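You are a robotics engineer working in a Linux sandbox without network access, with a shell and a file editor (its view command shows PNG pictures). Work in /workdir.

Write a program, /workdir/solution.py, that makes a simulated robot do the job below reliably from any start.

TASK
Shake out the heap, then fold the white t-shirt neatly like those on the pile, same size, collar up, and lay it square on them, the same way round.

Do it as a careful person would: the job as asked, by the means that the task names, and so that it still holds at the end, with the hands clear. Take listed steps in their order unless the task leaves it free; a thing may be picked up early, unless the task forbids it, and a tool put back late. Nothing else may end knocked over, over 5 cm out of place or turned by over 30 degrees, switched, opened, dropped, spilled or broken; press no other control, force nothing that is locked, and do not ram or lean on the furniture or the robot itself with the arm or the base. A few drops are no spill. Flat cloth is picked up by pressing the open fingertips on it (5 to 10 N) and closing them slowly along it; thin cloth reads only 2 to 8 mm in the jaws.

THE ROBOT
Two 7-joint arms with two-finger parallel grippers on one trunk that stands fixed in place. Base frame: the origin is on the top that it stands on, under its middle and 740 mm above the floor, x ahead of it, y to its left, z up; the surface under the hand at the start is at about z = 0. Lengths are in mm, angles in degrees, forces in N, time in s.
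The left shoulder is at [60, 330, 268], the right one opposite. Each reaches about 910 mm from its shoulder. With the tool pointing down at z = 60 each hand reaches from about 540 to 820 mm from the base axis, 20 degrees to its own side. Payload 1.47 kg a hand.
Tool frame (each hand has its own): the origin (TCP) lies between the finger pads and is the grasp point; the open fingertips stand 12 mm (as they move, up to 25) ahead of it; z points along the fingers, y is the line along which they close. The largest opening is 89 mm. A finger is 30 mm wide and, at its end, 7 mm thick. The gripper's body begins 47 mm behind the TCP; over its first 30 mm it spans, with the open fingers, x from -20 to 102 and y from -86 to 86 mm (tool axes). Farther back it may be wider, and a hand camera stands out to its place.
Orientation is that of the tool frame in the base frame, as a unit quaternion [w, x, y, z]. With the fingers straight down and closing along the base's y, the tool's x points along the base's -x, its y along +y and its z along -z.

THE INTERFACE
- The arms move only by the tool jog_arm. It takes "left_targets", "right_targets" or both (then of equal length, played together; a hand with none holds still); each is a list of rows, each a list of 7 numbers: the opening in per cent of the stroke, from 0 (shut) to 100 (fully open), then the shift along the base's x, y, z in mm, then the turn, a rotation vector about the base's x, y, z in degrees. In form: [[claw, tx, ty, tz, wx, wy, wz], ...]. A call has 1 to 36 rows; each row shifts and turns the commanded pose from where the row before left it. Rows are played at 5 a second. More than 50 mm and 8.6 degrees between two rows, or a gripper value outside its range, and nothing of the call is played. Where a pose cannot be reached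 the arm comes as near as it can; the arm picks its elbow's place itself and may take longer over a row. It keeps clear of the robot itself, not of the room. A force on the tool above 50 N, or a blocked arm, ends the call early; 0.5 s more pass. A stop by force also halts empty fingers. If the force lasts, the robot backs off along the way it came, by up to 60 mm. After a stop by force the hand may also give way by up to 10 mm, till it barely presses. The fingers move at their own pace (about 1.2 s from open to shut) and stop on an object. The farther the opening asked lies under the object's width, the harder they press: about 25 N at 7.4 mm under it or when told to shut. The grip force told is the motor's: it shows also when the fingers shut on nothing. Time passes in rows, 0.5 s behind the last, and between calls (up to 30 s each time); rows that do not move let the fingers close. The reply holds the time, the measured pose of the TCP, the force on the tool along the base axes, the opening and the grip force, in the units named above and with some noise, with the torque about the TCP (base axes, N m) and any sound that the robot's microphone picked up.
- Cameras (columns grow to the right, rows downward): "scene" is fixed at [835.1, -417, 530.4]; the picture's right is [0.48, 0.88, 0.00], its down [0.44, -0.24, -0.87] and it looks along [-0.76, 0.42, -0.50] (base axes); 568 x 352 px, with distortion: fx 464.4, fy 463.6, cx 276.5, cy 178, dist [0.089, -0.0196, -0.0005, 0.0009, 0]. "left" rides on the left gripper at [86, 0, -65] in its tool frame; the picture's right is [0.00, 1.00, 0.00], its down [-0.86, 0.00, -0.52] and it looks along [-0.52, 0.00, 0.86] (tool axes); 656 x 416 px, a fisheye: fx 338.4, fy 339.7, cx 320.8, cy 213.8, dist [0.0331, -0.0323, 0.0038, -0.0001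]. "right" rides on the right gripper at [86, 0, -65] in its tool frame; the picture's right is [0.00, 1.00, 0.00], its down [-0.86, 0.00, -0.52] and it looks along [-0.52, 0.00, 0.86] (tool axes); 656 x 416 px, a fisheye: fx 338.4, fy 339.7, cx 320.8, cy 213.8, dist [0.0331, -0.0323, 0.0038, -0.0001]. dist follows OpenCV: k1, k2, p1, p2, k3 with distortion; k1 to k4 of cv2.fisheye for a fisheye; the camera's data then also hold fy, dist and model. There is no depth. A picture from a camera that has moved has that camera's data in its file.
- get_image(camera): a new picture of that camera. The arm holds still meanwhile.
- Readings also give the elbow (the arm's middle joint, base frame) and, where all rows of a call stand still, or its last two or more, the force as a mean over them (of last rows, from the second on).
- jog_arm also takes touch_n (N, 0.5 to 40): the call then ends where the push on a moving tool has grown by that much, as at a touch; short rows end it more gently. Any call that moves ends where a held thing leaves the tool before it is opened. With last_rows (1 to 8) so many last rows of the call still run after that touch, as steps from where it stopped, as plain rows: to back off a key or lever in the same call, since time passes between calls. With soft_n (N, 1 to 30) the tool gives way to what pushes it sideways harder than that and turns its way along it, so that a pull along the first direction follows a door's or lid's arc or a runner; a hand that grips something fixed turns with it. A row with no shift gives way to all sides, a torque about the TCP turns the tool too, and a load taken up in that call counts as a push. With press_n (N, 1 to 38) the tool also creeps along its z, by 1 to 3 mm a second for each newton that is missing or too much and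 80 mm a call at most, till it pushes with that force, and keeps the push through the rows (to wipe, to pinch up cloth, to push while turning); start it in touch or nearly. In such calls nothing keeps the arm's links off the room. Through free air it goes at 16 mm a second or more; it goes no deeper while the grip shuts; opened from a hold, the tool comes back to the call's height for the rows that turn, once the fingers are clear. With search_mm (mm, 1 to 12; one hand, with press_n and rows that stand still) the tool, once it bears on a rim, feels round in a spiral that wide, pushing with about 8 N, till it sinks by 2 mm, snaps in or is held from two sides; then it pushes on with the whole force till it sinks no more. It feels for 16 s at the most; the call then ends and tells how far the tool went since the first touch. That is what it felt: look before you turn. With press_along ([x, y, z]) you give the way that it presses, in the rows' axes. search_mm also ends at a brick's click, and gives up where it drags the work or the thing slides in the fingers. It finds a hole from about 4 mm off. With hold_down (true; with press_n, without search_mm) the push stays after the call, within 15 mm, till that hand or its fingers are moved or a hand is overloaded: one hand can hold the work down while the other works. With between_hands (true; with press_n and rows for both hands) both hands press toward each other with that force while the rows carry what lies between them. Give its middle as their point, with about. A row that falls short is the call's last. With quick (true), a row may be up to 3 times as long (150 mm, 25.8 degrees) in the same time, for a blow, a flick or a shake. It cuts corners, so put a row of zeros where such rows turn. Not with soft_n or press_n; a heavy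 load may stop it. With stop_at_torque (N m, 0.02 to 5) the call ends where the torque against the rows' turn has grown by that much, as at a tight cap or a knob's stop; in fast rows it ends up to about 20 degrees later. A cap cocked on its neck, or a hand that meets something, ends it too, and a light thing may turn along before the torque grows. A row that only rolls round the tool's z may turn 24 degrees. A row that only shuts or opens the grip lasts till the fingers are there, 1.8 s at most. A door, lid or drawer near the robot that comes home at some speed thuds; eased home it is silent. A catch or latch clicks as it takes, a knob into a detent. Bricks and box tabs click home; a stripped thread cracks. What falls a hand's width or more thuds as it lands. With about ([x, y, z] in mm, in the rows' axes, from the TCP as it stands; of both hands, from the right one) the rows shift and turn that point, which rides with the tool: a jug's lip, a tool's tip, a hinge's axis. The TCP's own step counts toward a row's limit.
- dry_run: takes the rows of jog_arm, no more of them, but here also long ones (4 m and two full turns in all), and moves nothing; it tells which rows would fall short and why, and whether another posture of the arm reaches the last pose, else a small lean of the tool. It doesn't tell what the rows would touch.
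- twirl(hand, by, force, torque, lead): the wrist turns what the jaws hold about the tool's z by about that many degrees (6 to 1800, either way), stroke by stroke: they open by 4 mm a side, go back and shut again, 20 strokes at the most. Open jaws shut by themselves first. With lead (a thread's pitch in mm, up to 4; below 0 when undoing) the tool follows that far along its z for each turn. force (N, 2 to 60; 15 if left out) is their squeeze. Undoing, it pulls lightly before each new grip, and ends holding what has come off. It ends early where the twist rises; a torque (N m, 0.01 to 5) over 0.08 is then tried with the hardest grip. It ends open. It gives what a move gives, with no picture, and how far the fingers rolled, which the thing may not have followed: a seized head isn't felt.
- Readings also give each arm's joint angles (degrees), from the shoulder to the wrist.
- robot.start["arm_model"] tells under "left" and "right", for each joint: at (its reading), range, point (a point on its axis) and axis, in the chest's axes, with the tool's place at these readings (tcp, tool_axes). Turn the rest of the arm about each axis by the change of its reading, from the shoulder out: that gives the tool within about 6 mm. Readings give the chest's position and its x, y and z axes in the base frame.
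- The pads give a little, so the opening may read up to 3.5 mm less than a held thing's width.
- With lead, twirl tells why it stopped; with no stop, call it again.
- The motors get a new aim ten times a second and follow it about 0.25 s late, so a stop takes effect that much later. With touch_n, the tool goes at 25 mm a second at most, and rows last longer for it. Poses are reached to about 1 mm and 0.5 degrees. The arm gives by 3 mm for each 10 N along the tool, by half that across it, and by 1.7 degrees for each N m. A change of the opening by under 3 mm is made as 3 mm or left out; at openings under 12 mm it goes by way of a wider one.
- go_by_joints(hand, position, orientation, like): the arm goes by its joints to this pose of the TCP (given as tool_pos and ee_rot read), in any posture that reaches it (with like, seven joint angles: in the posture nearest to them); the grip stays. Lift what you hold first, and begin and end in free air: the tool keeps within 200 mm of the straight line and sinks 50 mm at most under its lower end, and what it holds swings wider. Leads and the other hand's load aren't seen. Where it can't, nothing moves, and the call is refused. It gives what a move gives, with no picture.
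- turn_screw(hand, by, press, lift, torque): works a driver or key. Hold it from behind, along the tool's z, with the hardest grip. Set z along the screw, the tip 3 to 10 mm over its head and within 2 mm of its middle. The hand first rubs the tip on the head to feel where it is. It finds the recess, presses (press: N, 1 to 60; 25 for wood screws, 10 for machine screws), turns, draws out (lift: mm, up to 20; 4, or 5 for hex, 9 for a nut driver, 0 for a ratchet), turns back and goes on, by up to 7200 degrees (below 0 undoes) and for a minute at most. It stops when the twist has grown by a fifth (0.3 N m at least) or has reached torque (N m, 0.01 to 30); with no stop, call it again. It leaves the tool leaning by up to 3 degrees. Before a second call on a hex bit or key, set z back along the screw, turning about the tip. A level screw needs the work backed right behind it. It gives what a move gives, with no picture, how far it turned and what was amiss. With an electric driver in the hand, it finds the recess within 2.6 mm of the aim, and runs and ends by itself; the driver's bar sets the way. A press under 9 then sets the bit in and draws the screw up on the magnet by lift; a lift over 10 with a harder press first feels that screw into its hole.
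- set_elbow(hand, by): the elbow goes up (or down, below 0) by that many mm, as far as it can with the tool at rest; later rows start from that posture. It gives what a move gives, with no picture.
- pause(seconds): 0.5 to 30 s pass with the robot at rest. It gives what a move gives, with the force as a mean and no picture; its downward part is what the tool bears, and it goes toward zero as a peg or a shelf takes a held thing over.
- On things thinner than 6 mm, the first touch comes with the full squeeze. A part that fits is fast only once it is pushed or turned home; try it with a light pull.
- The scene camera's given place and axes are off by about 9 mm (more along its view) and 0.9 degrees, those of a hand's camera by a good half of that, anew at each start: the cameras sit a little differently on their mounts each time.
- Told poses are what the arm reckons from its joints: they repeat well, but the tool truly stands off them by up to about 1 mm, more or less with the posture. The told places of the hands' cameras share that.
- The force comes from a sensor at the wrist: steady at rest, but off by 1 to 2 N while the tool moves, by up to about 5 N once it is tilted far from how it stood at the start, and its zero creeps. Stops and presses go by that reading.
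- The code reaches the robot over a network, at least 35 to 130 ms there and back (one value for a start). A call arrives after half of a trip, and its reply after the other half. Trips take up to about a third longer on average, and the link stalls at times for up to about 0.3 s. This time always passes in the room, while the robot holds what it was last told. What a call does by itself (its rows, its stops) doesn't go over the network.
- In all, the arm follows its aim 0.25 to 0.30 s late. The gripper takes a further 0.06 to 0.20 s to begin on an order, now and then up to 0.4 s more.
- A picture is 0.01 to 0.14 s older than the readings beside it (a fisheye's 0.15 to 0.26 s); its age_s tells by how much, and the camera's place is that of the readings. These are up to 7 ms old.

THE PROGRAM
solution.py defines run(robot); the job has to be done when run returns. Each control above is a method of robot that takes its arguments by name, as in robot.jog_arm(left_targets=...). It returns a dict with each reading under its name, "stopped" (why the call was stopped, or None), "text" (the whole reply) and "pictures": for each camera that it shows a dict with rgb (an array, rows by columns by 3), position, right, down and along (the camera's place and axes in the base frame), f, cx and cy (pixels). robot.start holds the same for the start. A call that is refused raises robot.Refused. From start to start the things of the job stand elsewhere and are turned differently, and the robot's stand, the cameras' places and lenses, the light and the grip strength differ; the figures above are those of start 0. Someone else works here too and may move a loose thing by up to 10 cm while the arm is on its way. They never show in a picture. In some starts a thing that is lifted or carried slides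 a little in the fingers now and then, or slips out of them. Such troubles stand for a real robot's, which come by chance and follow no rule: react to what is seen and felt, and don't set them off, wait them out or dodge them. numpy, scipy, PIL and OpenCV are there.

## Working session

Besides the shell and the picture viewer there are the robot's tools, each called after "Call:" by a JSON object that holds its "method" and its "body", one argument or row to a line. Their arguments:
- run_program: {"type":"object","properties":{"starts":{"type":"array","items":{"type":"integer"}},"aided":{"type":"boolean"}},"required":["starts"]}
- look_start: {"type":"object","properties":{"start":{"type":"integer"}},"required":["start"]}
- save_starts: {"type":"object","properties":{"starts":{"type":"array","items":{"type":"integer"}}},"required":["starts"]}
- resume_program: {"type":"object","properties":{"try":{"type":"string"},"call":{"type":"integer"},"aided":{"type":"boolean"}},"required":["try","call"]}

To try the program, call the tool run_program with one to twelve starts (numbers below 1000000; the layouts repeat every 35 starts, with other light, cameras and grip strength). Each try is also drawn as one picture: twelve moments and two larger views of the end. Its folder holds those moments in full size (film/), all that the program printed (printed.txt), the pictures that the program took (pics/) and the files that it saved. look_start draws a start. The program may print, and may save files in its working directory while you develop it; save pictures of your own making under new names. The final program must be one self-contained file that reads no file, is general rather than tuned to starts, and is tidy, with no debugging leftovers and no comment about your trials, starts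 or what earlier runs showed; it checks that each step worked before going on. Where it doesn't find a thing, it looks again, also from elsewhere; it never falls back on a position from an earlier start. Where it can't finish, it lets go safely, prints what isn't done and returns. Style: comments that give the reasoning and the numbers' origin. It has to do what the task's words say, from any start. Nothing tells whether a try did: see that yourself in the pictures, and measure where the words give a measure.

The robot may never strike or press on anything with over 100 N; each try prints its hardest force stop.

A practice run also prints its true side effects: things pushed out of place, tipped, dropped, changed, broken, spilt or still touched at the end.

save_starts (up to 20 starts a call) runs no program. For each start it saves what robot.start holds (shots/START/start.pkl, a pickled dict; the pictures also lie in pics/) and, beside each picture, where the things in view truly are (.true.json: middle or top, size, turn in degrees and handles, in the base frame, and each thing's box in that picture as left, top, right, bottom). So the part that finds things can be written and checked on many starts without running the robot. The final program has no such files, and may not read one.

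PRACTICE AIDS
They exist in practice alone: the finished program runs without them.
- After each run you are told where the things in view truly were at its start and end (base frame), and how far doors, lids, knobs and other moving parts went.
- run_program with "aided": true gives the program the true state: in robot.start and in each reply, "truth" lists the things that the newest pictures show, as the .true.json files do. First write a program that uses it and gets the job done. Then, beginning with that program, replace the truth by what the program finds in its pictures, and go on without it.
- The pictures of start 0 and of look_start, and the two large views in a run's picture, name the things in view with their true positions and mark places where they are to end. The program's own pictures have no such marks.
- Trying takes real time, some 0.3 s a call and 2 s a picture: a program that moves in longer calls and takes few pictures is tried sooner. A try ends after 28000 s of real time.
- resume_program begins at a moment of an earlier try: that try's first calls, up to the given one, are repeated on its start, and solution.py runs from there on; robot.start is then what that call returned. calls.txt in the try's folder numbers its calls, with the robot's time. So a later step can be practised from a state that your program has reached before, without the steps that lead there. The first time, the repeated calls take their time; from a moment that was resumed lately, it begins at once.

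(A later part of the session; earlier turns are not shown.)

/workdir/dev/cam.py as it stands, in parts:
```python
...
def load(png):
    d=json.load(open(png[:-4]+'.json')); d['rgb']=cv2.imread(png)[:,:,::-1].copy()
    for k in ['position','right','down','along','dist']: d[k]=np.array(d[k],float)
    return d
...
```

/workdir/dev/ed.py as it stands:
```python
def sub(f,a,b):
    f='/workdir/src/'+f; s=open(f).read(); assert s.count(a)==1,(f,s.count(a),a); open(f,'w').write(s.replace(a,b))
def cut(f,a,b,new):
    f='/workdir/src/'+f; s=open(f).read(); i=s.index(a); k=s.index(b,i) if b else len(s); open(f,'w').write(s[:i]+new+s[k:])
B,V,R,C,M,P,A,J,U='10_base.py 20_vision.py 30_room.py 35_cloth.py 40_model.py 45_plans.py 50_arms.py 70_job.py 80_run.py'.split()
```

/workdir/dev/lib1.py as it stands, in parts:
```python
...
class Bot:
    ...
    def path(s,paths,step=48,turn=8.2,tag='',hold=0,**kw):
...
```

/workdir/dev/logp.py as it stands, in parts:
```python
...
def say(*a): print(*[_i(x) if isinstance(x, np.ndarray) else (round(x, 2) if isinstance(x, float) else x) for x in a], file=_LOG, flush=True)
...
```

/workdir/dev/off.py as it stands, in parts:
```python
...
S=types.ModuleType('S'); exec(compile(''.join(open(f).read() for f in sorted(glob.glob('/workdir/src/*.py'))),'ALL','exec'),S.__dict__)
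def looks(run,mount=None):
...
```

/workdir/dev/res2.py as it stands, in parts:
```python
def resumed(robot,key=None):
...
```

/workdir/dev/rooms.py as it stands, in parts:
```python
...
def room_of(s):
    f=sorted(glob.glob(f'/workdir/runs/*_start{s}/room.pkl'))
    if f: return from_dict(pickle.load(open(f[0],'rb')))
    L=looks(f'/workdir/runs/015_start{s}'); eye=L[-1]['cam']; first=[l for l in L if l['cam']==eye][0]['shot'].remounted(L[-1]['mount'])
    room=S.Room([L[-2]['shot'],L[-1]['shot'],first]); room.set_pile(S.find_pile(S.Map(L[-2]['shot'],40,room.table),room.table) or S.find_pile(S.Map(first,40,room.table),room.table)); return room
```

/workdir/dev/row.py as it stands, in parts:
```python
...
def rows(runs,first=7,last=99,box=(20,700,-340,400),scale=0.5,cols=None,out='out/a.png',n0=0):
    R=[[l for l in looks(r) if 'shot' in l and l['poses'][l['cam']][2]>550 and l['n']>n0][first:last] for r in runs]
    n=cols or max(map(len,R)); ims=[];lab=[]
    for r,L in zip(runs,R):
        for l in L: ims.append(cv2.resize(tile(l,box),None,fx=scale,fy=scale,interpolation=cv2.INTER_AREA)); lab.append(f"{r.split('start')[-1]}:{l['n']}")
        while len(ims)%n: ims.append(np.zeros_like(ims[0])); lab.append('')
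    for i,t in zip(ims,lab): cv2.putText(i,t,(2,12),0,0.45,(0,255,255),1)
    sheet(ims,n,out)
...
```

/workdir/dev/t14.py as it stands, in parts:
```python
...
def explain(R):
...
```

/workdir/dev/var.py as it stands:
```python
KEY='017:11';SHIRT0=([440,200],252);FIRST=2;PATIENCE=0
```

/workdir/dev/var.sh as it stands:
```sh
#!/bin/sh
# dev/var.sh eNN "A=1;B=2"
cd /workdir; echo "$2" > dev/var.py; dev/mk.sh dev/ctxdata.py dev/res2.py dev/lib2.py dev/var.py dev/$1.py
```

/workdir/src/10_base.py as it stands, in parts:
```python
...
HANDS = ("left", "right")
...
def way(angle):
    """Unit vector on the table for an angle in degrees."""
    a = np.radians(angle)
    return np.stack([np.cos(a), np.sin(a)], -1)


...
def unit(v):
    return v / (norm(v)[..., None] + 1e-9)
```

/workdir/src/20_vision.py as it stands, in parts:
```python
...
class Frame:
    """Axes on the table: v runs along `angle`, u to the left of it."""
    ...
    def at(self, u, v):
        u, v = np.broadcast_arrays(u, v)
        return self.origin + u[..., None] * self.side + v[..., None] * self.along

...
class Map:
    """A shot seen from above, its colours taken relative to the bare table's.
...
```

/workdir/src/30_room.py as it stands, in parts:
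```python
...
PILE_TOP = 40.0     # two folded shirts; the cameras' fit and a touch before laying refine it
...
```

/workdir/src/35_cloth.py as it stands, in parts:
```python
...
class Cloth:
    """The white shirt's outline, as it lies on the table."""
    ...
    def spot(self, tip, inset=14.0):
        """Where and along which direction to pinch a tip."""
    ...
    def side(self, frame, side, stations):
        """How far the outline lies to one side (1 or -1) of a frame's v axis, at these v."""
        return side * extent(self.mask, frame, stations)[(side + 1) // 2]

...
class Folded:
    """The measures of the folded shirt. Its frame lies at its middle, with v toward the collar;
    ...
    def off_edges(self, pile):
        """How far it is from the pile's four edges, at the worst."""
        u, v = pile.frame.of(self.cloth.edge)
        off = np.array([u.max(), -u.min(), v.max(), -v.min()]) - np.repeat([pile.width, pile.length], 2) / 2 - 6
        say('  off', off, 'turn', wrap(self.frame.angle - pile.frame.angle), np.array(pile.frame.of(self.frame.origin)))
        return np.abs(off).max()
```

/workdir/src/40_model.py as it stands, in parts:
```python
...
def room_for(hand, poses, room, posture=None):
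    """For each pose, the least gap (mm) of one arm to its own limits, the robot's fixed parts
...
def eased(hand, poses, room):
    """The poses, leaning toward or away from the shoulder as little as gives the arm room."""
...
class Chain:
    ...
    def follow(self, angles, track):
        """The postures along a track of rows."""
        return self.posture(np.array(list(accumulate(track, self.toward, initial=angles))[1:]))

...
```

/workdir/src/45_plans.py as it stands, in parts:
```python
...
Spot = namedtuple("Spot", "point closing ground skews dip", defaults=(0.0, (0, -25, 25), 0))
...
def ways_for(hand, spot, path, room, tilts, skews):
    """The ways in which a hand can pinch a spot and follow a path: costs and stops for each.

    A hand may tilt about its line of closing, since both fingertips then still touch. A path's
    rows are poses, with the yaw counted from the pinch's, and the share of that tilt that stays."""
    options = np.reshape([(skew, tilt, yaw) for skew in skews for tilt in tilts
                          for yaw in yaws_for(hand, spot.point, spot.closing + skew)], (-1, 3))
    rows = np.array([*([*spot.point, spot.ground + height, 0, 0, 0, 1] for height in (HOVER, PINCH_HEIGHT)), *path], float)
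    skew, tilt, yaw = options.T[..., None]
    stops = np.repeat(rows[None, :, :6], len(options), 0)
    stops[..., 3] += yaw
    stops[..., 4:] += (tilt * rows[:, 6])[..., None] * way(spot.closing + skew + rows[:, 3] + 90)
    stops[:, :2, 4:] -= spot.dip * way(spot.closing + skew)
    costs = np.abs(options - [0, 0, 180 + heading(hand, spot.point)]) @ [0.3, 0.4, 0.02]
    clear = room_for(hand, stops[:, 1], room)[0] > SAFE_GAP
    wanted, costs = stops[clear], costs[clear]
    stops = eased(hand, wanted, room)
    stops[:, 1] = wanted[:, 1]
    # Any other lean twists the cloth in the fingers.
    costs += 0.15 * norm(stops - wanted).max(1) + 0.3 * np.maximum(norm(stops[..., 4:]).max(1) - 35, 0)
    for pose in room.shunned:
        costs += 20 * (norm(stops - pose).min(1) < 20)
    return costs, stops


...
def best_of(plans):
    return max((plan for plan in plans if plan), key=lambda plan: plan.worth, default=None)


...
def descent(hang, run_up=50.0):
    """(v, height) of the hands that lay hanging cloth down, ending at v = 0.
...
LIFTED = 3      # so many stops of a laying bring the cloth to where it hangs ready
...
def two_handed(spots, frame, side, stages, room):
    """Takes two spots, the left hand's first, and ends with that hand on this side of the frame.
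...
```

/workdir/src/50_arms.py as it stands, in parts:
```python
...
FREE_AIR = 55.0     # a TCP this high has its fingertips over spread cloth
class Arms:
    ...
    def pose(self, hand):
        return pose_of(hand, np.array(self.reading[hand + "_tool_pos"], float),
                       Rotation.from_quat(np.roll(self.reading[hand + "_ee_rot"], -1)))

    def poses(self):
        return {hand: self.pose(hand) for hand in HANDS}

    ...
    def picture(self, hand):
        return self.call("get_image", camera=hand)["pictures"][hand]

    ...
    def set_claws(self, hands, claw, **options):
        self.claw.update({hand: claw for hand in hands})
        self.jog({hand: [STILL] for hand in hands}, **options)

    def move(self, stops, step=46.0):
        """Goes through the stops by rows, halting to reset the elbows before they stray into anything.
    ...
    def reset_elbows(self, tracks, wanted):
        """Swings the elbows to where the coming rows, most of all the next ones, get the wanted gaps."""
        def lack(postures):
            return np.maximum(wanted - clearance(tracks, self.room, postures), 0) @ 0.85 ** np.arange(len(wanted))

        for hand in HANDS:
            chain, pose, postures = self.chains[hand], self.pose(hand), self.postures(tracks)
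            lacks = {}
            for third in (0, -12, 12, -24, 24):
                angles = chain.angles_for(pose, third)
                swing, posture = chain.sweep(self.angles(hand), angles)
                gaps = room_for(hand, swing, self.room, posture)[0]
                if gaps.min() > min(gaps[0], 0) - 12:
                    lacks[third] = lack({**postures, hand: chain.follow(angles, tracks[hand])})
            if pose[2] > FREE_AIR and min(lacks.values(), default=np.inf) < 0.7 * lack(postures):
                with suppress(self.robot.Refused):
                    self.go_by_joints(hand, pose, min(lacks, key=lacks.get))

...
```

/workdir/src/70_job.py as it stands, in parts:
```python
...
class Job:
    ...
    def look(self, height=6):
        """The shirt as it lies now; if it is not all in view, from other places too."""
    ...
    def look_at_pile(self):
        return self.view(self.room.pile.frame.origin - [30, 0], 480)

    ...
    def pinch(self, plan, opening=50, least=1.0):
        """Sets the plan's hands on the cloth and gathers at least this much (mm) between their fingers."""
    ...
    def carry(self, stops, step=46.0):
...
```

```bash
cd /workdir; cut -c1-230 runs/051_start11/log.txt | grep -v "go_by_joints" | head -90; cat dev/pics.py dev/zoom.py; ls runs/051_start11/pics
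```

```text
ctx 017:11
2 t=262 pic right own [421,203,6] [488,198,13] [403,-145,12] [324,-159,21] neck [308,-244,2] top 40.0
strip [193,198,203,204,203,204,204,200,199] neck 6.17 len 485.46
  pinch -22.8 ('l', [530, 187, 42, 186, -28, -3]) ('r', [379, 235, 42, 341, 0, 0])
5 [8] t=271 pinch<handle L[530,188,131,186,-28,-3] w49.5 F[0,0,0] e3 R[379,235,130,341,0,0] w49.5 F[0,0,0] e1 
6 [12] t=273 pinch<handle L[531,187,42,186,-28,-3] w49.5 F[0,0,0] e3 R[378,235,42,341,0,0] w49.5 F[0,0,0] e3 
7 [19] t=275 pinch<handle L[531,187,30,186,-28,-3] w50.1 F[-4,1,10] e3 R[379,236,27,341,0,0] w50.4 F[-1,-1,8] e3 
8 [28] t=277 pinch<handle L[533,187,31,186,-28,-3] w2.4 F[1,2,6] e3 R[380,236,29,341,0,1] w3.6 F[0,0,6] e3 
9 [53] t=282 carry<handle L[368,-280,45,186,0,-27] w2.4 F[-1,1,0] e43 R[220,-226,42,341,-14,5] w3.6 F[0,0,0] e56 
10 [64] t=284 let_go<handle L[368,-281,44,186,0,-27] w31.5 F[-1,0,0] e43 R[219,-226,42,341,-14,5] w30.3 F[0,0,0] e56 
11 [69] t=285 let_go<handle L[364,-297,139,186,0,-27] w31.5 F[3,3,-1] e30 R[213,-245,138,341,-18,3] w30.9 F[-4,-2,1] e80 
14 [76] t=294 hold_eye<view L[380,330,519,180,5,0] w31.5 F[0,0,0] e0 R[300,0,630,180,29,5] w88.8 F[0,0,0] e2 
15 t=294 pic right own [253,-256,11] [325,-287,10] [386,-162,16] [317,-167,11] neck [292,-242,2] top 47.0
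  folded [321,-149] 247.36 205.0 225.0 ends [121,133] out 20.06 fill 0.87 ink 0  widths [207,214,209,207,205,201,201,187,186]
  pinch -3.75 ('r', [438, -89, 48, 157, 0, 0]) ('l', [282, -24, 48, 157, 13, -5])
18 [139] t=330 pinch<handle L[282,-24,136,157,13,-5] w55.5 F[-1,1,0] e5 R[438,-89,136,157,0,0] w54.9 F[0,0,0] e3 
19 [141] t=331 pinch<handle L[282,-24,48,157,13,-5] w55.5 F[0,0,0] e1 R[438,-89,49,157,0,0] w54.9 F[0,0,1] e11 
20 [150] t=333 pinch<handle L[282,-25,30,157,13,-6] w56.1 F[0,1,5] e0 R[438,-89,33,157,0,0] w55.2 F[0,0,3] e13 
21 [162] t=335 pinch<handle L[283,-26,33,157,13,-6] w7.5 F[-2,0,8] e1 R[439,-89,36,157,0,0] w8.4 F[-1,-1,8] e11 
22 [195] t=340 carry<handle L[217,-176,35,157,26,-4] w6.9 F[1,1,4] e30 R[375,-242,35,157,2,17] w8.4 F[0,3,9] e8 
23 [209] t=342 let_go<handle L[217,-178,36,157,26,-4] w30.9 F[0,0,0] e30 R[376,-242,36,157,2,17] w31.2 F[0,0,0] e9 
24 [216] t=344 let_go<handle L[207,-200,127,157,31,-21] w30.9 F[-1,0,-1] e7 R[362,-269,126,157,2,16] w31.2 F[1,0,0] e53 
28 [224] t=352 hold_eye<view L[380,330,520,180,5,0] w30.9 F[0,0,0] e0 R[300,0,630,180,29,5] w88.8 F[0,0,0] e1 
29 t=352 pic right own [339,-28,4] [413,-75,2] [384,-162,20] [340,-100,14] neck [368,-32,9] top 40.0
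  folded [325,-130] 69.55 212.0 221.0 ends [104,108] out 8.34 fill 0.89 ink 341 [5,-26] widths [199,208,207,214,212,221,210,204,178]
31 t=356 pic right own [339,-28,4] [413,-75,2] [384,-162,20] [340,-100,14] neck [368,-32,9] top 40.0
stack 2.89 2.89
  pinch 2.89 ('l', [439, -76, 48, 160, -30, -1]) ('r', [273, -19, 48, 160, -4, -11])
34 [239] t=364 pinch<handle L[439,-77,136,159,-30,-1] w58.8 F[0,0,0] e1 R[273,-19,136,160,-4,-11] w58.8 F[0,0,0] e1 
35 [247] t=366 pinch<handle L[440,-77,49,159,-30,-1] w58.8 F[0,0,0] e1 R[272,-19,48,160,-4,-11] w58.8 F[0,0,0] e5 
36 [260] t=368 pinch<handle L[440,-78,35,160,-30,-1] w59.7 F[-3,3,8] e1 R[272,-19,29,160,-4,-11] w58.8 F[0,0,1] e6 
37 [274] t=370 pinch<handle L[440,-77,35,160,-30,-1] w59.7 F[-1,2,7] e0 R[274,-16,26,160,-4,-11] w60.0 F[0,2,6] e8 
38 [309] t=376 pinch<handle L[440,-77,32,159,-30,-2] w3.9 F[-1,3,8] e1 R[273,-18,32,159,-4,-12] w8.4 F[-1,-1,7] e6 
39 [321] t=378 pinch<handle L[439,-77,33,159,-30,-2] w31.2 F[-1,0,3] e1 R[273,-19,33,159,-4,-12] w31.2 F[0,0,0] e7 
40 [326] t=379 rise<pinch L[439,-76,126,160,-30,-1] w31.2 F[0,0,0] e3 R[272,-20,126,160,-4,-11] w31.2 F[0,0,0] e0 
43 [332] t=386 hold_eye<view L[380,329,520,180,5,0] w31.2 F[-1,0,0] e0 R[300,0,630,180,29,5] w88.8 F[0,0,0] e2 
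44 t=386 pic right own [344,-17,2] [408,-75,2] [382,-157,20] [340,-94,15] neck [368,-24,4] top 36.0
  folded [324,-119] 68.35 219.0 219.0 ends [106,99] out 11.85 fill 0.85 ink 335 [9,-22] widths [200,218,215,222,221,226,204,197,169]
46 t=389 pic right own [344,-17,2] [408,-75,2] [382,-157,20] [340,-94,15] neck [368,-24,4] top 36.0
stack -12.31 -12.31
  pinch -12.31 ('l', [439, -78, 48, 148, -6, -10]) ('r', [272, -4, 48, 168, 11, -15])
49 [342] t=397 pinch<handle L[439,-78,136,148,-6,-10] w59.1 F[-1,0,0] e1 R[271,-4,136,168,11,-15] w58.8 F[0,0,0] e3 
50 [344] t=398 pinch<handle L[440,-77,48,148,-7,-10] w59.1 F[0,0,0] e1 R[271,-5,48,168,11,-15] w58.8 F[0,0,0] e4 
51 [354] t=400 pinch<handle L[440,-78,28,148,-7,-10] w59.1 F[-2,1,3] e3 R[272,-2,31,168,11,-14] w59.7 F[0,0,4] e5 
52 [363] t=402 pinch<handle L[440,-77,28,148,-6,-10] w60.0 F[-2,3,7] e2 R[272,-1,29,168,11,-14] w60.0 F[0,2,6] e5 
53 [378] t=405 pinch<handle L[440,-80,29,148,-6,-11] w5.7 F[-2,-1,6] e3 R[272,-2,30,168,11,-14] w3.9 F[0,0,7] e5 
54 [390] t=407 pinch<handle L[440,-80,31,148,-6,-11] w30.9 F[0,1,0] e3 R[273,-2,31,168,12,-14] w31.2 F[0,0,3] e5 
55 [396] t=408 rise<pinch L[439,-77,124,149,-6,-10] w30.9 F[0,0,0] e1 R[271,-5,125,168,11,-15] w30.9 F[0,0,0] e2 
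58 [400] t=414 hold_eye<view L[380,330,520,180,5,0] w30.9 F[0,1,0] e1 R[300,0,630,180,29,5] w88.8 F[0,0,0] e1 
59 t=414 pic right own [350,-14,2] [405,-80,2] [386,-156,18] [343,-91,13] neck [374,-15,2] top 36.0
  folded [330,-112] 68.56 219.0 226.0 ends [100,103] out 7.14 fill 0.86 ink 334 [9,-21] widths [207,220,216,220,223,216,201,197,168]
61 t=418 pic right own [350,-14,2] [405,-80,2] [386,-156,18] [343,-91,13] neck [374,-15,2] top 36.0
stack -20.29 -20.29
  pinch -20.29 ('l', [446, -66, 48, 159, -30, -1]) ('r', [275, -2, 48, 149, -6, -10])
64 [413] t=425 pinch<handle L[445,-66,136,158,-31,-1] w58.8 F[0,0,0] e1 R[275,-2,136,148,-6,-10] w58.8 F[0,0,0] e2 
65 [414] t=426 pinch<handle L[447,-66,47,158,-31,-1] w58.8 F[-1,1,0] e0 R[274,-2,48,148,-6,-10] w58.8 F[0,0,0] e3 
66 [421] t=428 pinch<handle L[447,-66,34,159,-30,0] w59.1 F[-3,3,8] e0 R[274,-2,29,148,-6,-10] w58.8 F[0,0,0] e3 
67 [432] t=430 pinch<handle L[447,-66,34,159,-30,0] w59.1 F[-3,2,7] e0 R[276,1,26,148,-6,-10] w60.0 F[1,2,6] e3 
68 [446] t=432 pinch<handle L[446,-67,32,158,-30,-1] w2.7 F[-1,2,7] e1 R[275,-1,30,148,-6,-11] w6.0 F[0,0,6] e3 
69 [462] t=435 pinch<handle L[445,-67,34,159,-30,-1] w30.9 F[-1,0,3] e2 R[275,-1,31,148,-6,-11] w30.9 F[0,0,1] e3 
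70 [472] t=437 rise<pinch L[446,-66,125,159,-30,-1] w30.9 F[0,0,0] e2 R[274,-2,126,148,-6,-10] w30.9 F[0,0,0] e1 
Traceback (most recent call last):
  File "solution.py", line 1996, in run
    try: f(robot)
         ~^^^^^^^
  File "solution.py", line 2016, in run
    shirt=j.persist(step,shirt,height)
  File "solution.py", line 1806, in persist
    raise Trouble("the fingers get no hold of the shirt")
<run_path>.Trouble: the fingers get no hold of the shirt

import sys; sys.path.insert(0,'/workdir/dev')
from off import *
from fin import local,marks
# all pictures of a run, each cropped about the shirt's true centre
run=sorted(glob.glob('/workdir/runs/*'))[-1] if len(sys.argv)<2 or sys.argv[1]=='-' else glob.glob(f'/workdir/runs/{sys.argv[1]}*')[0]
L=looks(run); cams=sys.argv[2].split(',') if len(sys.argv)>2 else ['left','right','scene']; ims=[]; N=int(sys.argv[3]) if len(sys.argv)>3 else 240
for l in L:
    if l['cam'] not in cams: continue
    p=load(l['file']); c=np.array(l['truth']['white']['centre'],float); q=np.array([p['right'],p['down'],p['along']])@(c-p['position']); r=np.hypot(*q[:2]); t=np.arctan2(r,q[2])
    at=np.array([p['cx'],p['cy']])+p['f']*q[:2]/r*(np.tan(t) if l['cam']=='scene' else t); half=p['f']*200/np.linalg.norm(q)
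    im=cv2.imread(l['file']); k=N/2/half*(1 if l['cam']=='scene' else -1); im=cv2.warpAffine(im,np.array([[k,0,N/2-k*at[0]],[0,k,N/2-k*at[1]]]),(N,N),flags=cv2.INTER_CUBIC).astype(float)
    im=np.clip(im*min(1.8,230/np.percentile(im,99)),0,255).astype(np.uint8).copy(); cv2.putText(im,str(l['n'])+l['cam'][0],(2,14),0,.5,(0,255,255),1); ims.append(im)
sheet(ims,min(len(ims),1600//N),'/workdir/out/a.png')
W=L[-1]['truth']; print({k:(v['centre'],v.get('yaw'),v.get('top_z')) for k,v in W.items()})
# top views of all eye pictures of a run, in the shirt's frame, with ticks.  zoom.py NNN [z]
import sys; sys.path.insert(0,'/workdir/dev')
from off import *; from fin import local,marks
ims=[]
for a in sys.argv[1:]:
  k,*ns=a.split('@'); k,*st=k.split(':')
  for run in sorted(glob.glob(f'/workdir/runs/{k}_start{st[0] if st else "*"}')):
    for l in looks(run):
        if l['cam']=='scene' or ns and str(l['n']) not in ns[0].split(','): continue
        W=l['truth']['white']; c=np.array(W['centre'],float); on=c[2]>40; ang=S.angle_of(np.array(W['neck'][:2])-c[:2]); F=S.Frame(c[:2],ang)
        if on: G=l['truth']['grey']; F=S.Frame(G['centre'][:2],G['yaw']+90)
        im,to=local(l['shot'],F,54 if on else 14,170,1.15)
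        cv2.polylines(im,[to(F.at(np.array([-1,1,1,-1])*107.5,np.array([-1,-1,1,1])*122))],True,(0,0,255),1); marks(im,to,l); cv2.putText(im,f"{run[14:].replace('_start',':')}@{l['n']} top {W['top_z']:.0f}",(2,14),0,.5,(0,255,255),1); ims.append(im)
sheet(ims,min(len(ims),4),'/workdir/out/a.png')
160_right.json
160_right.png
162_right.json
162_right.png
177_right.json
177_right.png
193_right.json
193_right.png
195_right.json
195_right.png
210_right.json
210_right.png
212_right.json
212_right.png
226_right.json
226_right.png
228_right.json
228_right.png
```

```bash
cd /workdir; python3 dev/zoom.py 051@2,15,29,44
```

```text
(no output)
```

View /workdir/out/a.png

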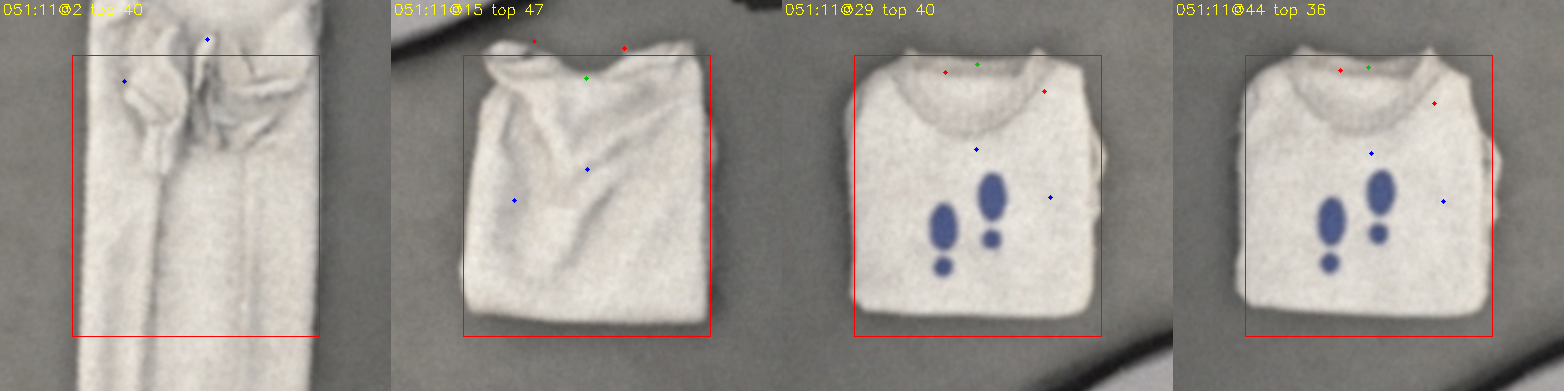

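```bash
cd /workdir; cat > dev/tru.py <<'EOF'
# true extents of the white shirt at each picture of runs:  tru.py 051 043:11
import sys; sys.path.insert(0,'/workdir/dev')
from off import *
for a in sys.argv[1:]:
  k,*st=a.split(':')
  for run in sorted(glob.glob(f'/workdir/runs/{k}_start{st[0] if st else "*"}')):
    last=None
    for l in pickle.load(open(run+'/looks.pkl','rb')):
        W=l['truth'].get('white')
        if not W or W['centre']==last: continue
        last=W['centre']; C=np.array(W['corners'],float); print(run[14:],l['n'],C.astype(int).tolist(),'top',W['top_z'],'open',W['lies_open'],'own',np.array(W['own_corners']).astype(int).tolist(),'neck',W['neck'])
EOF
python3 dev/tru.py 051 043 047; cat out/l0.txt out/l1.txt | cut -c1-200
```

```text
051_start11 2 [[546, 186, 2], [363, 242, 10], [226, -201, 5], [394, -255, 7]] top 40.0 open 0.54 own [[421, 203, 6], [488, 198, 13], [403, -145, 12], [324, -159, 21]] neck [308.0, -244.0, 2.0]
051_start11 15 [[449, -84, 24], [260, -15, 11], [195, -249, 7], [358, -296, 23]] top 47.0 open 0.27 own [[253, -256, 11], [325, -287, 10], [386, -162, 16], [317, -167, 11]] neck [292.0, -242.0, 2.0]
051_start11 29 [[448, -72, 27], [277, -11, 9], [198, -197, 8], [382, -265, 6]] top 40.0 open 0.26 own [[339, -28, 4], [413, -75, 2], [384, -162, 20], [340, -100, 14]] neck [368.0, -32.0, 9.0]
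051_start11 44 [[444, -71, 11], [282, 4, 10], [192, -177, 9], [375, -260, 12]] top 36.0 open 0.27 own [[344, -17, 2], [408, -75, 2], [382, -157, 20], [340, -94, 15]] neck [368.0, -24.0, 4.0]
051_start11 59 [[452, -63, 6], [288, 8, 4], [196, -172, 18], [379, -255, 17]] top 36.0 open 0.27 own [[350, -14, 2], [405, -80, 2], [386, -156, 18], [343, -91, 13]] neck [374.0, -15.0, 2.0]
043_start11 2 [[458, -38, 15], [267, 16, 10], [216, -200, 22], [393, -246, 5]] top 43.0 open 0.27 own [[272, -203, 18], [353, -230, 20], [398, -139, 9], [325, -157, 12]] neck [303.0, -231.0, 2.0]
043_start11 10 [[457, -98, 8], [268, -34, 15], [192, -212, 20], [369, -293, 2]] top 37.0 open 0.29 own [[322, -74, 2], [411, -131, 4], [394, -186, 12], [348, -114, 14]] neck [380.0, -49.0, 2.0]
043_start11 16 [[450, -112, 8], [269, -43, 16], [186, -242, 15], [353, -315, 32]] top 41.0 open 0.29 own [[315, -88, 2], [403, -145, 4], [385, -199, 13], [340, -127, 13]] neck [373.0, -62.0, 2.0]
043_start11 26 [[565, -527, 265], [497, -208, 2], [345, -328, 49], [515, -537, 194]] top 288.0 open 0.26 own [[393, -299, 21], [452, -237, 4], [508, -320, 110], [486, -523, 160]] neck [530.0, -400.0, 256.0]
043_start11 28 [[576, -350, 36], [507, -213, 2], [293, -356, 45], [367, -561, 38]] top 87.0 open 0.35 own [[384, -304, 25], [460, -238, 4], [451, -351, 46], [444, -523, 3]] neck [310.0, -417.0, 46.0]
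043_start11 35 [[577, -349, 30], [507, -213, 2], [280, -366, 43], [358, -556, 43]] top 85.0 open 0.36 own [[384, -303, 24], [460, -238, 4], [451, -351, 46], [444, -523, 3]] neck [307.0, -422.0, 43.0]
047_start11 2 [[458, -38, 15], [267, 16, 10], [216, -200, 22], [393, -246, 5]] top 43.0 open 0.27 own [[272, -203, 18], [353, -230, 20], [398, -139, 9], [325, -157, 12]] neck [303.0, -231.0, 2.0]
047_start11 15 [[529, 190, 18], [343, 242, 14], [294, 28, 6], [469, -23, 6]] top 43.0 open 0.28 own [[348, 27, 17], [436, 2, 25], [472, 84, 10], [398, 66, 15]] neck [379.0, -12.0, 2.0]
047_start11 23 [[421, -102, 44], [231, -55, 48], [221, -93, 126], [409, -150, 136]] top 242.0 open 0.07 own [[296, -102, 227], [372, -132, 226], [386, -131, 119], [326, -108, 148]] neck [326.0, -123.0, 226.0]
047_start11 25 [[496, 66, 14], [296, 125, 7], [235, -51, 17], [431, -110, 8]] top 40.0 open 0.25 own [[367, 113, 15], [452, 77, 33], [426, -20, 11], [349, 9, 11]] neck [399.0, 85.0, 27.0]
047_start11 31 [[494, 71, 16], [330, 164, 18], [231, -47, 11], [424, -113, 7]] top 47.0 open 0.27 own [[377, 120, 11], [451, 97, 23], [423, -21, 11], [349, 9, 12]] neck [408.0, 106.0, 27.0]
0 0 D X S H250 H240 f10 f13 f7 R-5 C-5 OK | sim 275 cpu 64 seats 9 trips 48 worst 5
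2 0 D X S H260 H250 f6 f17 f5 R7 C9 OK | sim 272 cpu 87 seats 7 trips 47 worst 0
   tight let_go<handle<carry_folded 1/4 -14 plan -14 ['-14 r:room:fin+@0/2'] [[220, -471, 91, 89, -5, -29], [215, -646, 91, 89, -17, 39]] [[62, 67, 30, 52, -20, 39, -11], [-46, 29, -21, 108, 8, 88, 19
4 0 D X S H270 f7 f18 f-2 R-12 C-27 OK | sim 235 cpu 46 seats 6 trips 41 worst -14
6 0 D X S H20 H20 f1 f-1 f-10 R-11 C11 OK | sim 278 cpu 68 seats 2 trips 55 worst -7
8 0 D X S H260 H250 f6 f17 f4 R9 C9 OK | sim 267 cpu 56 seats 7 trips 46 worst 2
10 0 D X S H290 H290 f13 f13 f-2 R12 C12 OK | sim 270 cpu 62 seats 8 trips 45 worst -3
   tight carry<lay<lay_by_hem 1/2 -18 plan 34 ['-18 l:room:elb@0/2'] [[170, 188, 458, 190, 0, 0], [485, 243, 458, 190, 21, 29]] [[-35, -65, 22, 112, 25, 129, 1], [36, 22, 24, 67, -12, 56, 50]]
   tight carry<lay<lay_by_hem 0/2 -25 plan 53 ['-25 l:room:elb@0/2'] [[175, 159, 428, 190, 0, 0], [490, 215, 428, 190, 18, 25]] [[-35, -69, 25, 116, 30, 127, 3], [34, 21, 24, 71, -10, 59, 47]]
   tight carry<lay<lay_by_hem 1/2 -29 plan 61 ['-29 l:room:elb@0/2'] [[180, 131, 398, 190, 0, 0], [495, 186, 398, 190, 15, 21]] [[-36, -73, 30, 120, 35, 125, 6], [31, 20, 24, 75, -8, 61, 44]]
   tight carry<lay<lay_by_hem 0/2 -33 plan 67 ['-33 l:room:elb@0/2'] [[185, 102, 369, 190, 0, 0], [500, 158, 369, 190, 12, 17]] [[-36, -77, 34, 123, 41, 124, 8], [29, 20, 23, 77, -7, 64, 42]]
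   tight carry<lay<lay_by_hem 1/2 -34 plan 72 ['-34 l:room:elb@0/2'] [[190, 74, 339, 190, 0, 0], [505, 129, 339, 190, 9, 12]] [[-37, -80, 39, 125, 47, 122, 11], [27, 20, 23, 79, -7, 67, 40]]
   tight carry<lay<lay_by_hem 0/2 -35 plan 76 ['-35 l:room:elb@0/2'] [[195, 45, 309, 190, 0, 0], [510, 101, 309, 190, 6, 8]] [[-37, -83, 44, 126, 53, 121, 13], [26, 21, 22, 80, -7, 70, 38]]
   tight carry<lay<lay_by_hem 0/2 -41 plan 67 ['-41 l:mast:f2@1/2'] [[205, -12, 250, 190, 0, 0], [520, 44, 250, 190, 0, 0]] [[-38, -88, 54, 126, 65, 117, 19], [24, 25, 20, 82, -8, 75, 34]]
   tight carry<lay<lay_by_hem 1/2 -53 plan 65 ['-53 l:mast:f2@1/2'] [[210, -40, 219, 190, 0, 0], [525, 16, 219, 190, 0, 0]] [[-39, -90, 59, 124, 71, 115, 22], [21, 23, 19, 90, -8, 69, 32]]
   tight carry<lay<lay_by_hem 0/2 -60 plan 66 ['-60 l:mast:f2@1/2'] [[215, -68, 188, 190, 0, 0], [530, -12, 188, 190, 0, 0]] [[-40, -91, 63, 122, 76, 113, 25], [18, 21, 18, 97, -7, 63, 29]]
   tight carry<lay<lay_by_hem 1/2 -61 plan 70 ['-61 l:mast:f2@0/2'] [[220, -96, 157, 190, 0, 0], [535, -40, 157, 190, 0, 0]] [[-41, -93, 68, 120, 81, 111, 28], [16, 21, 17, 102, -7, 58, 27]]
12 0 D X S H280 Trouble('no clear way for the arms')@travel<hold_eye<view<look<look2 | sim 116 cpu 51 seats 2 trips 16 worst -61
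14 0 D X S H260 H250 f6 f17 f3 R9 C8 OK | sim 271 cpu 60 seats 7 trips 46 worst 0
16 0 D X S H280 H260 f12 f18 f4 R0 C1 OK | sim 267 cpu 60 seats 6 trips 47 worst 5
18 0 D X S H80 f17 f5 f5 R-5 C-7 OK | sim 236 cpu 52 seats 7 trips 41 worst 3
1 0 D X S H280 H270 f12 f18 f0 R11 C11 OK | sim 262 cpu 50 seats 5 trips 43 worst 1
3 0 D X S H250 H110 f18 f12 f6 R5 C3 OK | sim 271 cpu 82 seats 7 trips 47 worst 6
   tight let_go<handle<carry_folded 2/4 -12 plan -12 ['-12 l:other:b+@0/2'] [[231, -401, 133, 96, 3, -20], [220, -575, 134, 86, 0, 0]] [[70, 47, 10, 71, -8, 42, -4], [-45, -28, -13, 160, -8, 48, 43]]
5 0 D X S H260 f4 f18 f-3 R-5 C-10 OK | sim 237 cpu 54 seats 6 trips 43 worst -12
7 0 D X S H260 H250 f6 f17 f5 R7 C8 OK | sim 270 cpu 56 seats 8 trips 48 worst 5
9 0 D X S H110 H250 f6 f17 f5 R4 C3 OK | sim 262 cpu 65 seats 8 trips 45 worst 0
11 0 D X S H260 H250 f6 f10 f4 R9 C11 OK | sim 269 cpu 62 seats 6 trips 47 worst -3
13 0 D X S H250 H240 f10 f13 f7 R-8 C-7 OK | sim 271 cpu 64 seats 9 trips 45 worst 5
15 0 D X S H280 H260 f11 f14 f8 R7 C12 OK | sim 260 cpu 56 seats 4 trips 43 worst 1
17 0 D X S H250 H240 f17 f13 f7 R4 C4 OK | sim 272 cpu 63 seats 8 trips 46 worst 5
19 0 D X S H240 H240 f20 f13 f7 R3 C3 OK | sim 273 cpu 65 seats 10 trips 45 worst 5
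```

```bash
cd /workdir; grep -n "get_image" runs/051_start11/calls.txt | tail -12 | cut -c1-120; grep -c . runs/051_start11/calls.txt; python3 - <<'EOF'
import sys; sys.path.insert(0,'dev')
from ed import *
sub(A,'''                gaps = room_for(hand, swing, self.room, posture)[0]
                if gaps.min() > min(gaps[0], 0) - 12:
                    lacks[third] = lack({**postures, hand: chain.follow(angles, tracks[hand])})
            if pose[2] > FREE_AIR and min(lacks.values(), default=np.inf) < 0.7 * lack(postures):''','''                lacks[third] = (lack({**postures, hand: chain.follow(angles, tracks[hand])})
                                - 2 * min(room_for(hand, swing, self.room, posture)[0].min(), 0))
            if pose[2] > FREE_AIR and min(lacks.values()) < 0.7 * lack(postures):''')
sub(P,'''    stops[:, :2, 4:] -= spot.dip * way(spot.closing + skew)
''','''    stops[..., 4:] -= spot.dip * rows[:, 6:] * way(spot.closing + skew + rows[:, 3])
''')
sub(P,"and the share of that tilt that stays.","and the share of tilt and dip that stays.")
EOF
cat > dev/e38.py <<'EOF'
def side_plan(packet, goal, room, onto=0.0, leans=(0, 0)):
    frame, lean, held = packet.frame, leans[0], packet.length / 2 - BACKV
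    us = np.array([packet.cloth.side(frame, side, held + np.arange(-10, 11, 5)).mean() for side in (1, -1)]) - INSET
    spots = [Spot(frame.at(side * u, held), frame.angle + 90 * side, 6, (0,), DIP) for side, u in zip((1, -1), us)]
    (first, top), *down = ((v + held, height + onto) for v, height in descent(held + packet.length / 2, 10))
    off = (us[0] - us[1]) / 2
    begin, ready, span = frame.at(off, held), goal.at(off, first), us.sum() + SPREAD
    stages = [(begin, 0, top, span, 0, 1), ((begin + ready) / 2, 0.5, top, span, lean / 2, 1), (ready, 1, top, span, lean, 1),
              *((goal.at(off, v), 1, height, span, tipped, 1) for (v, height), tipped in zip(down, np.linspace(*leans, 4)))]
    return best_of(two_handed(spots[::side], goal, side, stages, room) for side in (1, -1))
def side_carry(j,plan):
    A=j.arms; say('worth',float(plan.worth))
    for s in plan.stops: say(s['left'],s['right'])
    hands=j.pinch(plan,OPEN,2); j.carry(plan.stops[:LIFTED],38); A.picture('scene'); [A.picture(h) for h in hands if WATCH]
    j.carry(plan.stops[LIFTED:],38); A.picture('scene')
    A.set_claws(hands,35); P=A.poses(); out=unit(P['left'][:2]-P['right'][:2])
    A.move([{h: eased(h,P[h]+[*(s*run*out),rise,0,0,0],j.room) for h,s in zip(HANDS,(1,-1))} for run,rise in OUT])
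@guarded
def run(robot):
    j,key=resumed(robot,'017:11'); f=Folded(j.look(16)); pile=j.room.pile
    plan=best_of(side_plan(f,pile.frame,j.room,PILE_TOP+10,l) for l in ((0,0),(20,0)))
    side_carry(j,plan)
    shot=j.look_at_pile(); f=Folded(Cloth(Map(shot,PILE_TOP+14,j.room.table),j.room,True)); f.off_edges(pile); j.arms.picture('scene')
EOF
dev/var.sh e38 "BACKV=42;INSET=16;DIP=18;SPREAD=0;OPEN=64;WATCH=1;OUT=((8,8),(18,10),(20,95))"
```

```text
100:100 208.1 s get_image
101:101 208.6 s get_image
114:114 236.5 s get_image
127:127 261.3 s get_image
129:129 262.5 s get_image
142:142 294.4 s get_image
156:156 352.4 s get_image
158:158 355.5 s get_image
171:171 386.1 s get_image
173:173 389.2 s get_image
186:186 414.3 s get_image
188:188 417.6 s get_image
197
```

Call:
{"method": "resume_program", "body": {
  "try": "051_start11",
  "call": 156,
  "aided": true
}}

```text
start 11: the program ran to its end; ended at 353 s after 1 calls; force stops 0; side effects: none; picture: runs/052_start11/film.png
truly, at the start (base frame, mm): white t-shirt middle [386.0, -70.0, 36.0], its own corners (two of the hem, then the upper outer ends) [[399.0, -139.0, 2.0], [369.0, -94.0, 2.0], [384.0, 38.0, 1.0], [463.0, -97.0, 11.0]], the middle of its top edge [393.0, -32.0, 40.0], 16% lying open; folded grey t-shirt middle [406.0, -427.0, 31.0], turned 95.0 degrees; folded black t-shirt middle [404.0, -422.0, 10.0], turned 92.0 degrees
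truly, at the end (base frame, mm): white t-shirt middle [326.0, -138.0, 15.0], its own corners (two of the hem, then the upper outer ends) [[339.0, -28.0, 4.0], [413.0, -75.0, 2.0], [384.0, -162.0, 20.0], [340.0, -100.0, 14.0]], the middle of its top edge [368.0, -32.0, 9.0], 26% lying open
CRASH AttributeError("'NoneType' object has no attribute 'worth'")
```

```bash
cd /workdir; export OMP_NUM_THREADS=1 OPENBLAS_NUM_THREADS=1; cat > dev/t15.py <<'EOF'
import sys; sys.path.insert(0,'/workdir/dev')
from t14 import *
S.say=print; S.guarded=lambda f:f
exec(open('dev/var.py').read(),S.__dict__); exec(open('dev/e38.py').read(),S.__dict__)
R=room_of(11); l=looks('/workdir/runs/052_start11')[-1]; c=S.Cloth(S.Map(l['shot'],16,R.table),R); f=S.Folded(c)
S.two_handed0=S.two_handed
for goal,onto in ((R.pile.frame,50),(S.Frame([350,0],70),0),(S.Frame([350,0],120),0),(S.Frame([350,0],150),0),(S.Frame([350,0],180),0)):
    p=S.side_plan(f,goal,R,onto,(0,0)); print(goal.angle,p and p.worth)
    if not p: explain(R)
EOF
python3 dev/t15.py
```

```text
  folded [ 325.19327525 -129.65647077] 69.44784920559621 212.0 220.0 ends [104. 108.] out 8.878960992873644 fill 0.8869528761123335 ink 345 [  4.94529751 -26.32312731] widths [[198. 208. 208. 212. 214. 221. 210. 202. 178.]]
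184.445340222792 None
   left 10 best gap [96. 72. 56. 48. 36. 31. 54. 48. 19.] ok 5
   right 3 best gap [  97.   53.   88.   45. -112. -131. -156. -169. -184.] ok 0
  best -184 ['-184 r:limit@32/33[347, -517, 81, 364, -47, 47]', '-32 l:limit@32/33[334, -343, 81, 364, -13, -53]', '-5 pair:f2-fl@8/33', '-3 r:pile:fin-@32/33', '-3 l:pile:fin+@32/33']
      [427 -95 136 249  -3  28] [265 -34 136 249  17  -6]
      [427 -95  48 249  -7  33] [265 -34  48 249  17  -6]
      [427 -95 268 249   1  23] [265 -34 268 249  17  -6]
      [ 506 -188  268  307    8  -34] [ 368 -292  268  307    2    9]
      [ 521 -329  268  364    4  -64] [ 535 -502  268  364  -52   36]
      [ 451 -334  208  364   -2  -61] [ 465 -507  208  364  -51   40]
      [ 414 -337  159  364   -7  -57] [ 427 -510  159  364  -50   42]
      [ 379 -340  115  364  -11  -53] [ 392 -513  115  364  -49   44]
      [ 334 -343   81  364  -13  -53] [ 347 -517   81  364  -47   47]
70.0 23.490029333083598
120.0 21.690029333083597
150.0 20.7900293330836
180.0 9.768175309873811
```

```bash
cd /workdir; python3 - <<'EOF'
s=open('dev/e38.py').read()
s=s.replace("    plan=best_of(side_plan(f,pile","    side_carry(j,side_plan(f,Frame([350,0],160),j.room)); f=Folded(j.look(16))\n    plan=best_of(side_plan(f,pile")
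open('dev/e38.py','w').write(s)
EOF
dev/var.sh e38 "BACKV=42;INSET=16;DIP=18;SPREAD=0;OPEN=64;WATCH=1;OUT=((8,8),(18,10),(20,95))"
```

```text
(no output)
```

Call:
{"method": "resume_program", "body": {
  "try": "051_start11",
  "call": 156,
  "aided": true
}}

```text
start 11: the program ran to its end; ended at 420 s after 42 calls; force stops 0; side effects: none; picture: runs/053_start11/film.png
truly, at the start (base frame, mm): white t-shirt middle [386.0, -70.0, 36.0], its own corners (two of the hem, then the upper outer ends) [[399.0, -139.0, 2.0], [369.0, -94.0, 2.0], [384.0, 38.0, 1.0], [463.0, -97.0, 11.0]], the middle of its top edge [393.0, -32.0, 40.0], 16% lying open; folded grey t-shirt middle [406.0, -427.0, 31.0], turned 95.0 degrees; folded black t-shirt middle [404.0, -422.0, 10.0], turned 92.0 degrees
truly, at the end (base frame, mm): white t-shirt middle [438.0, -399.0, 53.0], its own corners (two of the hem, then the upper outer ends) [[514.0, -304.0, 7.0], [307.0, -327.0, 43.0], [435.0, -346.0, 61.0], [460.0, -502.0, 50.0]], the middle of its top edge [295.0, -414.0, 43.0], 35% lying open; folded grey t-shirt middle [406.0, -427.0, 31.0], turned 95.0 degrees
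```

```bash
cd /workdir; cut -c1-200 runs/053_start11/log.txt | grep -v "go_by_joints" | head -70; python3 dev/pics.py - left,right,scene 260
```

```text
ctx 017:11
1 t=352 pic right own [339,-28,4] [413,-75,2] [384,-162,20] [340,-100,14] neck [368,-32,9] top 40.0
  folded [325,-130] 69.47 212.0 221.0 ends [104,108] out 8.09 fill 0.89 ink 342 [5,-26] widths [199,208,208,213,213,221,210,203,180]
worth 18.61
[428,-95,219,69,-17,6] [265,-34,219,249,17,-6]
[483,-18,219,115,-16,-8] [326,-91,219,295,16,8]
[492,37,219,160,-6,-17] [433,-126,219,340,6,17]
[426,61,159,160,-6,-17] [367,-102,159,340,6,17]
[390,74,109,160,-6,-17] [331,-89,109,340,6,17]
[357,87,65,160,-6,-17] [297,-76,65,340,2,13]
[314,102,31,160,-6,-17] [255,-61,31,340,-1,7]
  pinch 18.61 ('l', [428, -95, 48, 69, -17, 6]) ('r', [265, -34, 48, 249, 17, -6])
4 [8] t=360 pinch<side_carry L[427,-96,136,70,-17,6] w56.7 F[0,1,0] e1 R[265,-34,136,249,17,-6] w56.7 F[0,0,0] e7 
5 [12] t=361 pinch<side_carry L[428,-95,48,69,-17,6] w56.7 F[0,0,0] e4 R[265,-35,48,250,17,-6] w56.7 F[0,0,0] e2 
6 [22] t=363 pinch<side_carry L[430,-96,30,69,-16,6] w57.6 F[1,1,4] e3 R[264,-34,31,250,17,-6] w57.9 F[-3,-2,6] e2 
7 [40] t=365 pinch<side_carry L[423,-95,33,69,-18,7] w9.6 F[-8,4,9] e5 R[269,-36,30,249,18,-7] w8.1 F[8,-4,8] e1 
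8 [70] t=369 carry<side_carry L[487,2,215,134,-12,-11] w7.5 F[-5,-3,0] e7 R[369,-105,216,314,12,11] w5.1 F[5,4,0] e109 
10 [89] t=372 carry<side_carry L[491,31,216,160,-7,-16] w8.1 F[-5,-8,0] e6 R[430,-121,216,340,6,17] w5.1 F[4,8,0] e36 
11 t=372 pic scene own [418,-56,133] [473,43,170] [533,6,137] [499,-60,144] neck [430,-25,192] top 222.0
12 t=372 pic left own [418,-56,133] [473,43,170] [533,7,137] [499,-59,144] neck [430,-25,192] top 222.0
13 t=372 pic right own [417,-55,134] [473,43,170] [533,7,137] [499,-59,144] neck [430,-25,192] top 222.0
14 [113] t=375 carry<side_carry L[320,102,36,160,-6,-18] w8.7 F[-4,-12,7] e2 R[259,-57,36,340,0,8] w5.1 F[6,12,2] e2 
15 t=375 pic scene own [327,27,1] [310,103,1] [410,58,15] [366,-34,19] neck [259,41,13] top 46.0
16 [130] t=378 side_carry L[317,96,39,159,-6,-18] w30.9 F[-1,0,0] e2 R[264,-51,39,340,1,9] w31.2 F[0,0,0] e2 
17 [138] t=380 side_carry L[327,127,127,161,-5,-17] w30.9 F[0,0,0] e15 R[248,-83,126,340,-1,7] w31.2 F[0,0,0] e8 
20 [145] t=388 hold_eye<view L[381,329,520,180,5,0] w30.9 F[0,0,0] e1 R[300,0,630,180,28,5] w88.8 F[0,0,0] e1 
21 t=388 pic right own [328,27,1] [312,111,2] [410,60,13] [367,-34,19] neck [258,50,2] top 44.0
  folded [356,11] 155.75 247.0 220.0 ends [93,99] out 8.44 fill 0.86 ink 311 [7,-25] widths [219,240,251,253,247,241,224,205,175]
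worth 4.1
[329,116,268,156,-7,-16] [256,-46,268,156,-5,22]
[426,-102,268,170,7,-17] [395,-277,268,170,-1,21]
[522,-326,268,184,25,-21] [535,-503,268,184,5,18]
[452,-331,208,184,21,-16] [465,-508,208,184,5,18]
[414,-334,159,184,15,-17] [427,-511,159,184,-2,18]
[379,-337,115,184,8,-17] [392,-514,115,184,-9,17]
[334,-340,81,184,-1,-12] [347,-517,81,184,-15,17]
  pinch 4.1 ('l', [329, 116, 48, 156, -7, -16]) ('r', [256, -46, 48, 156, -5, 22])
24 [152] t=395 pinch<side_carry L[329,115,136,156,-7,-17] w56.7 F[-1,0,0] e6 R[256,-46,136,156,-5,22] w56.7 F[0,0,0] e11 
25 [154] t=396 pinch<side_carry L[329,116,48,156,-8,-16] w56.7 F[-1,1,0] e2 R[257,-46,48,156,-6,22] w56.7 F[0,0,0] e6 
26 [162] t=398 pinch<side_carry L[330,117,30,156,-7,-16] w57.9 F[-2,4,7] e1 R[256,-47,35,156,-6,22] w57.9 F[-2,-3,8] e3 
27 [183] t=400 pinch<side_carry L[330,113,32,156,-7,-16] w10.8 F[-2,-2,8] e1 R[258,-44,32,156,-5,22] w5.1 F[1,2,6] e2 
28 [217] t=404 carry<side_carry L[437,-133,263,172,9,-18] w9.6 F[-1,-2,-1] e13 R[413,-312,265,172,0,20] w4.8 F[1,2,0] e95 
30 [247] t=408 carry<side_carry L[520,-325,264,184,24,-21] w9.6 F[0,-2,0] e13 R[532,-505,265,184,5,18] w4.8 F[0,2,0] e8 
31 t=408 pic scene own [512,-310,9] [511,-322,223] [573,-326,198] [543,-494,133] neck [492,-400,215] top 278.0
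32 t=408 pic left own [512,-308,10] [511,-322,223] [573,-326,198] [538,-494,134] neck [492,-400,213] top 278.0
33 t=408 pic right own [514,-304,10] [511,-322,223] [573,-326,198] [537,-495,135] neck [492,-400,214] top 278.0
34 [272] t=411 carry<side_carry L[334,-340,82,184,-1,-12] w9.3 F[0,-1,1] e33 R[347,-517,80,184,-15,17] w4.8 F[0,1,0] e12 
35 t=411 pic scene own [514,-304,7] [318,-334,47] [434,-347,61] [459,-502,50] neck [297,-415,44] top 94.0
36 [281] t=412 side_carry L[334,-339,81,184,-1,-12] w31.2 F[-1,1,0] e34 R[347,-517,80,184,-15,17] w30.9 F[0,0,0] e12 
37 [288] t=413 side_carry L[332,-320,177,184,-1,-12] w31.2 F[0,1,0] e31 R[349,-537,175,184,-15,17] w30.9 F[0,0,0] e2 
40 [294] t=419 hold_eye<view L[380,329,520,180,5,0] w31.2 F[-1,1,0] e0 R[378,-419,480,180,25,0] w88.8 F[0,0,0] e4 
41 t=419 pic right own [514,-304,7] [307,-327,43] [435,-346,61] [460,-502,50] neck [295,-414,43] top 93.0
  folded [425,-413] -89.26 253.0 242.0 ends [100,96] out 11.73 fill 0.79 ink 316 [5,-7] widths [208,253,261,251,253,255,252,235,188]
  off [22,26,1,31] turn 86.48 [-5,-17]
42 t=419 pic scene own [514,-304,7] [307,-327,43] [435,-346,61] [460,-502,50] neck [295,-414,43] top 93.0
{'white': ([438.0, -399.0, 53.0], None, 93.0), 'grey': ([406.0, -427.0, 31.0], 95.0, None), 'black': ([404.0, -422.0, 10.0], 92.0, None), 'washing basket': ([26.0, -602.0, 45.0], 2.0, None)}
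```

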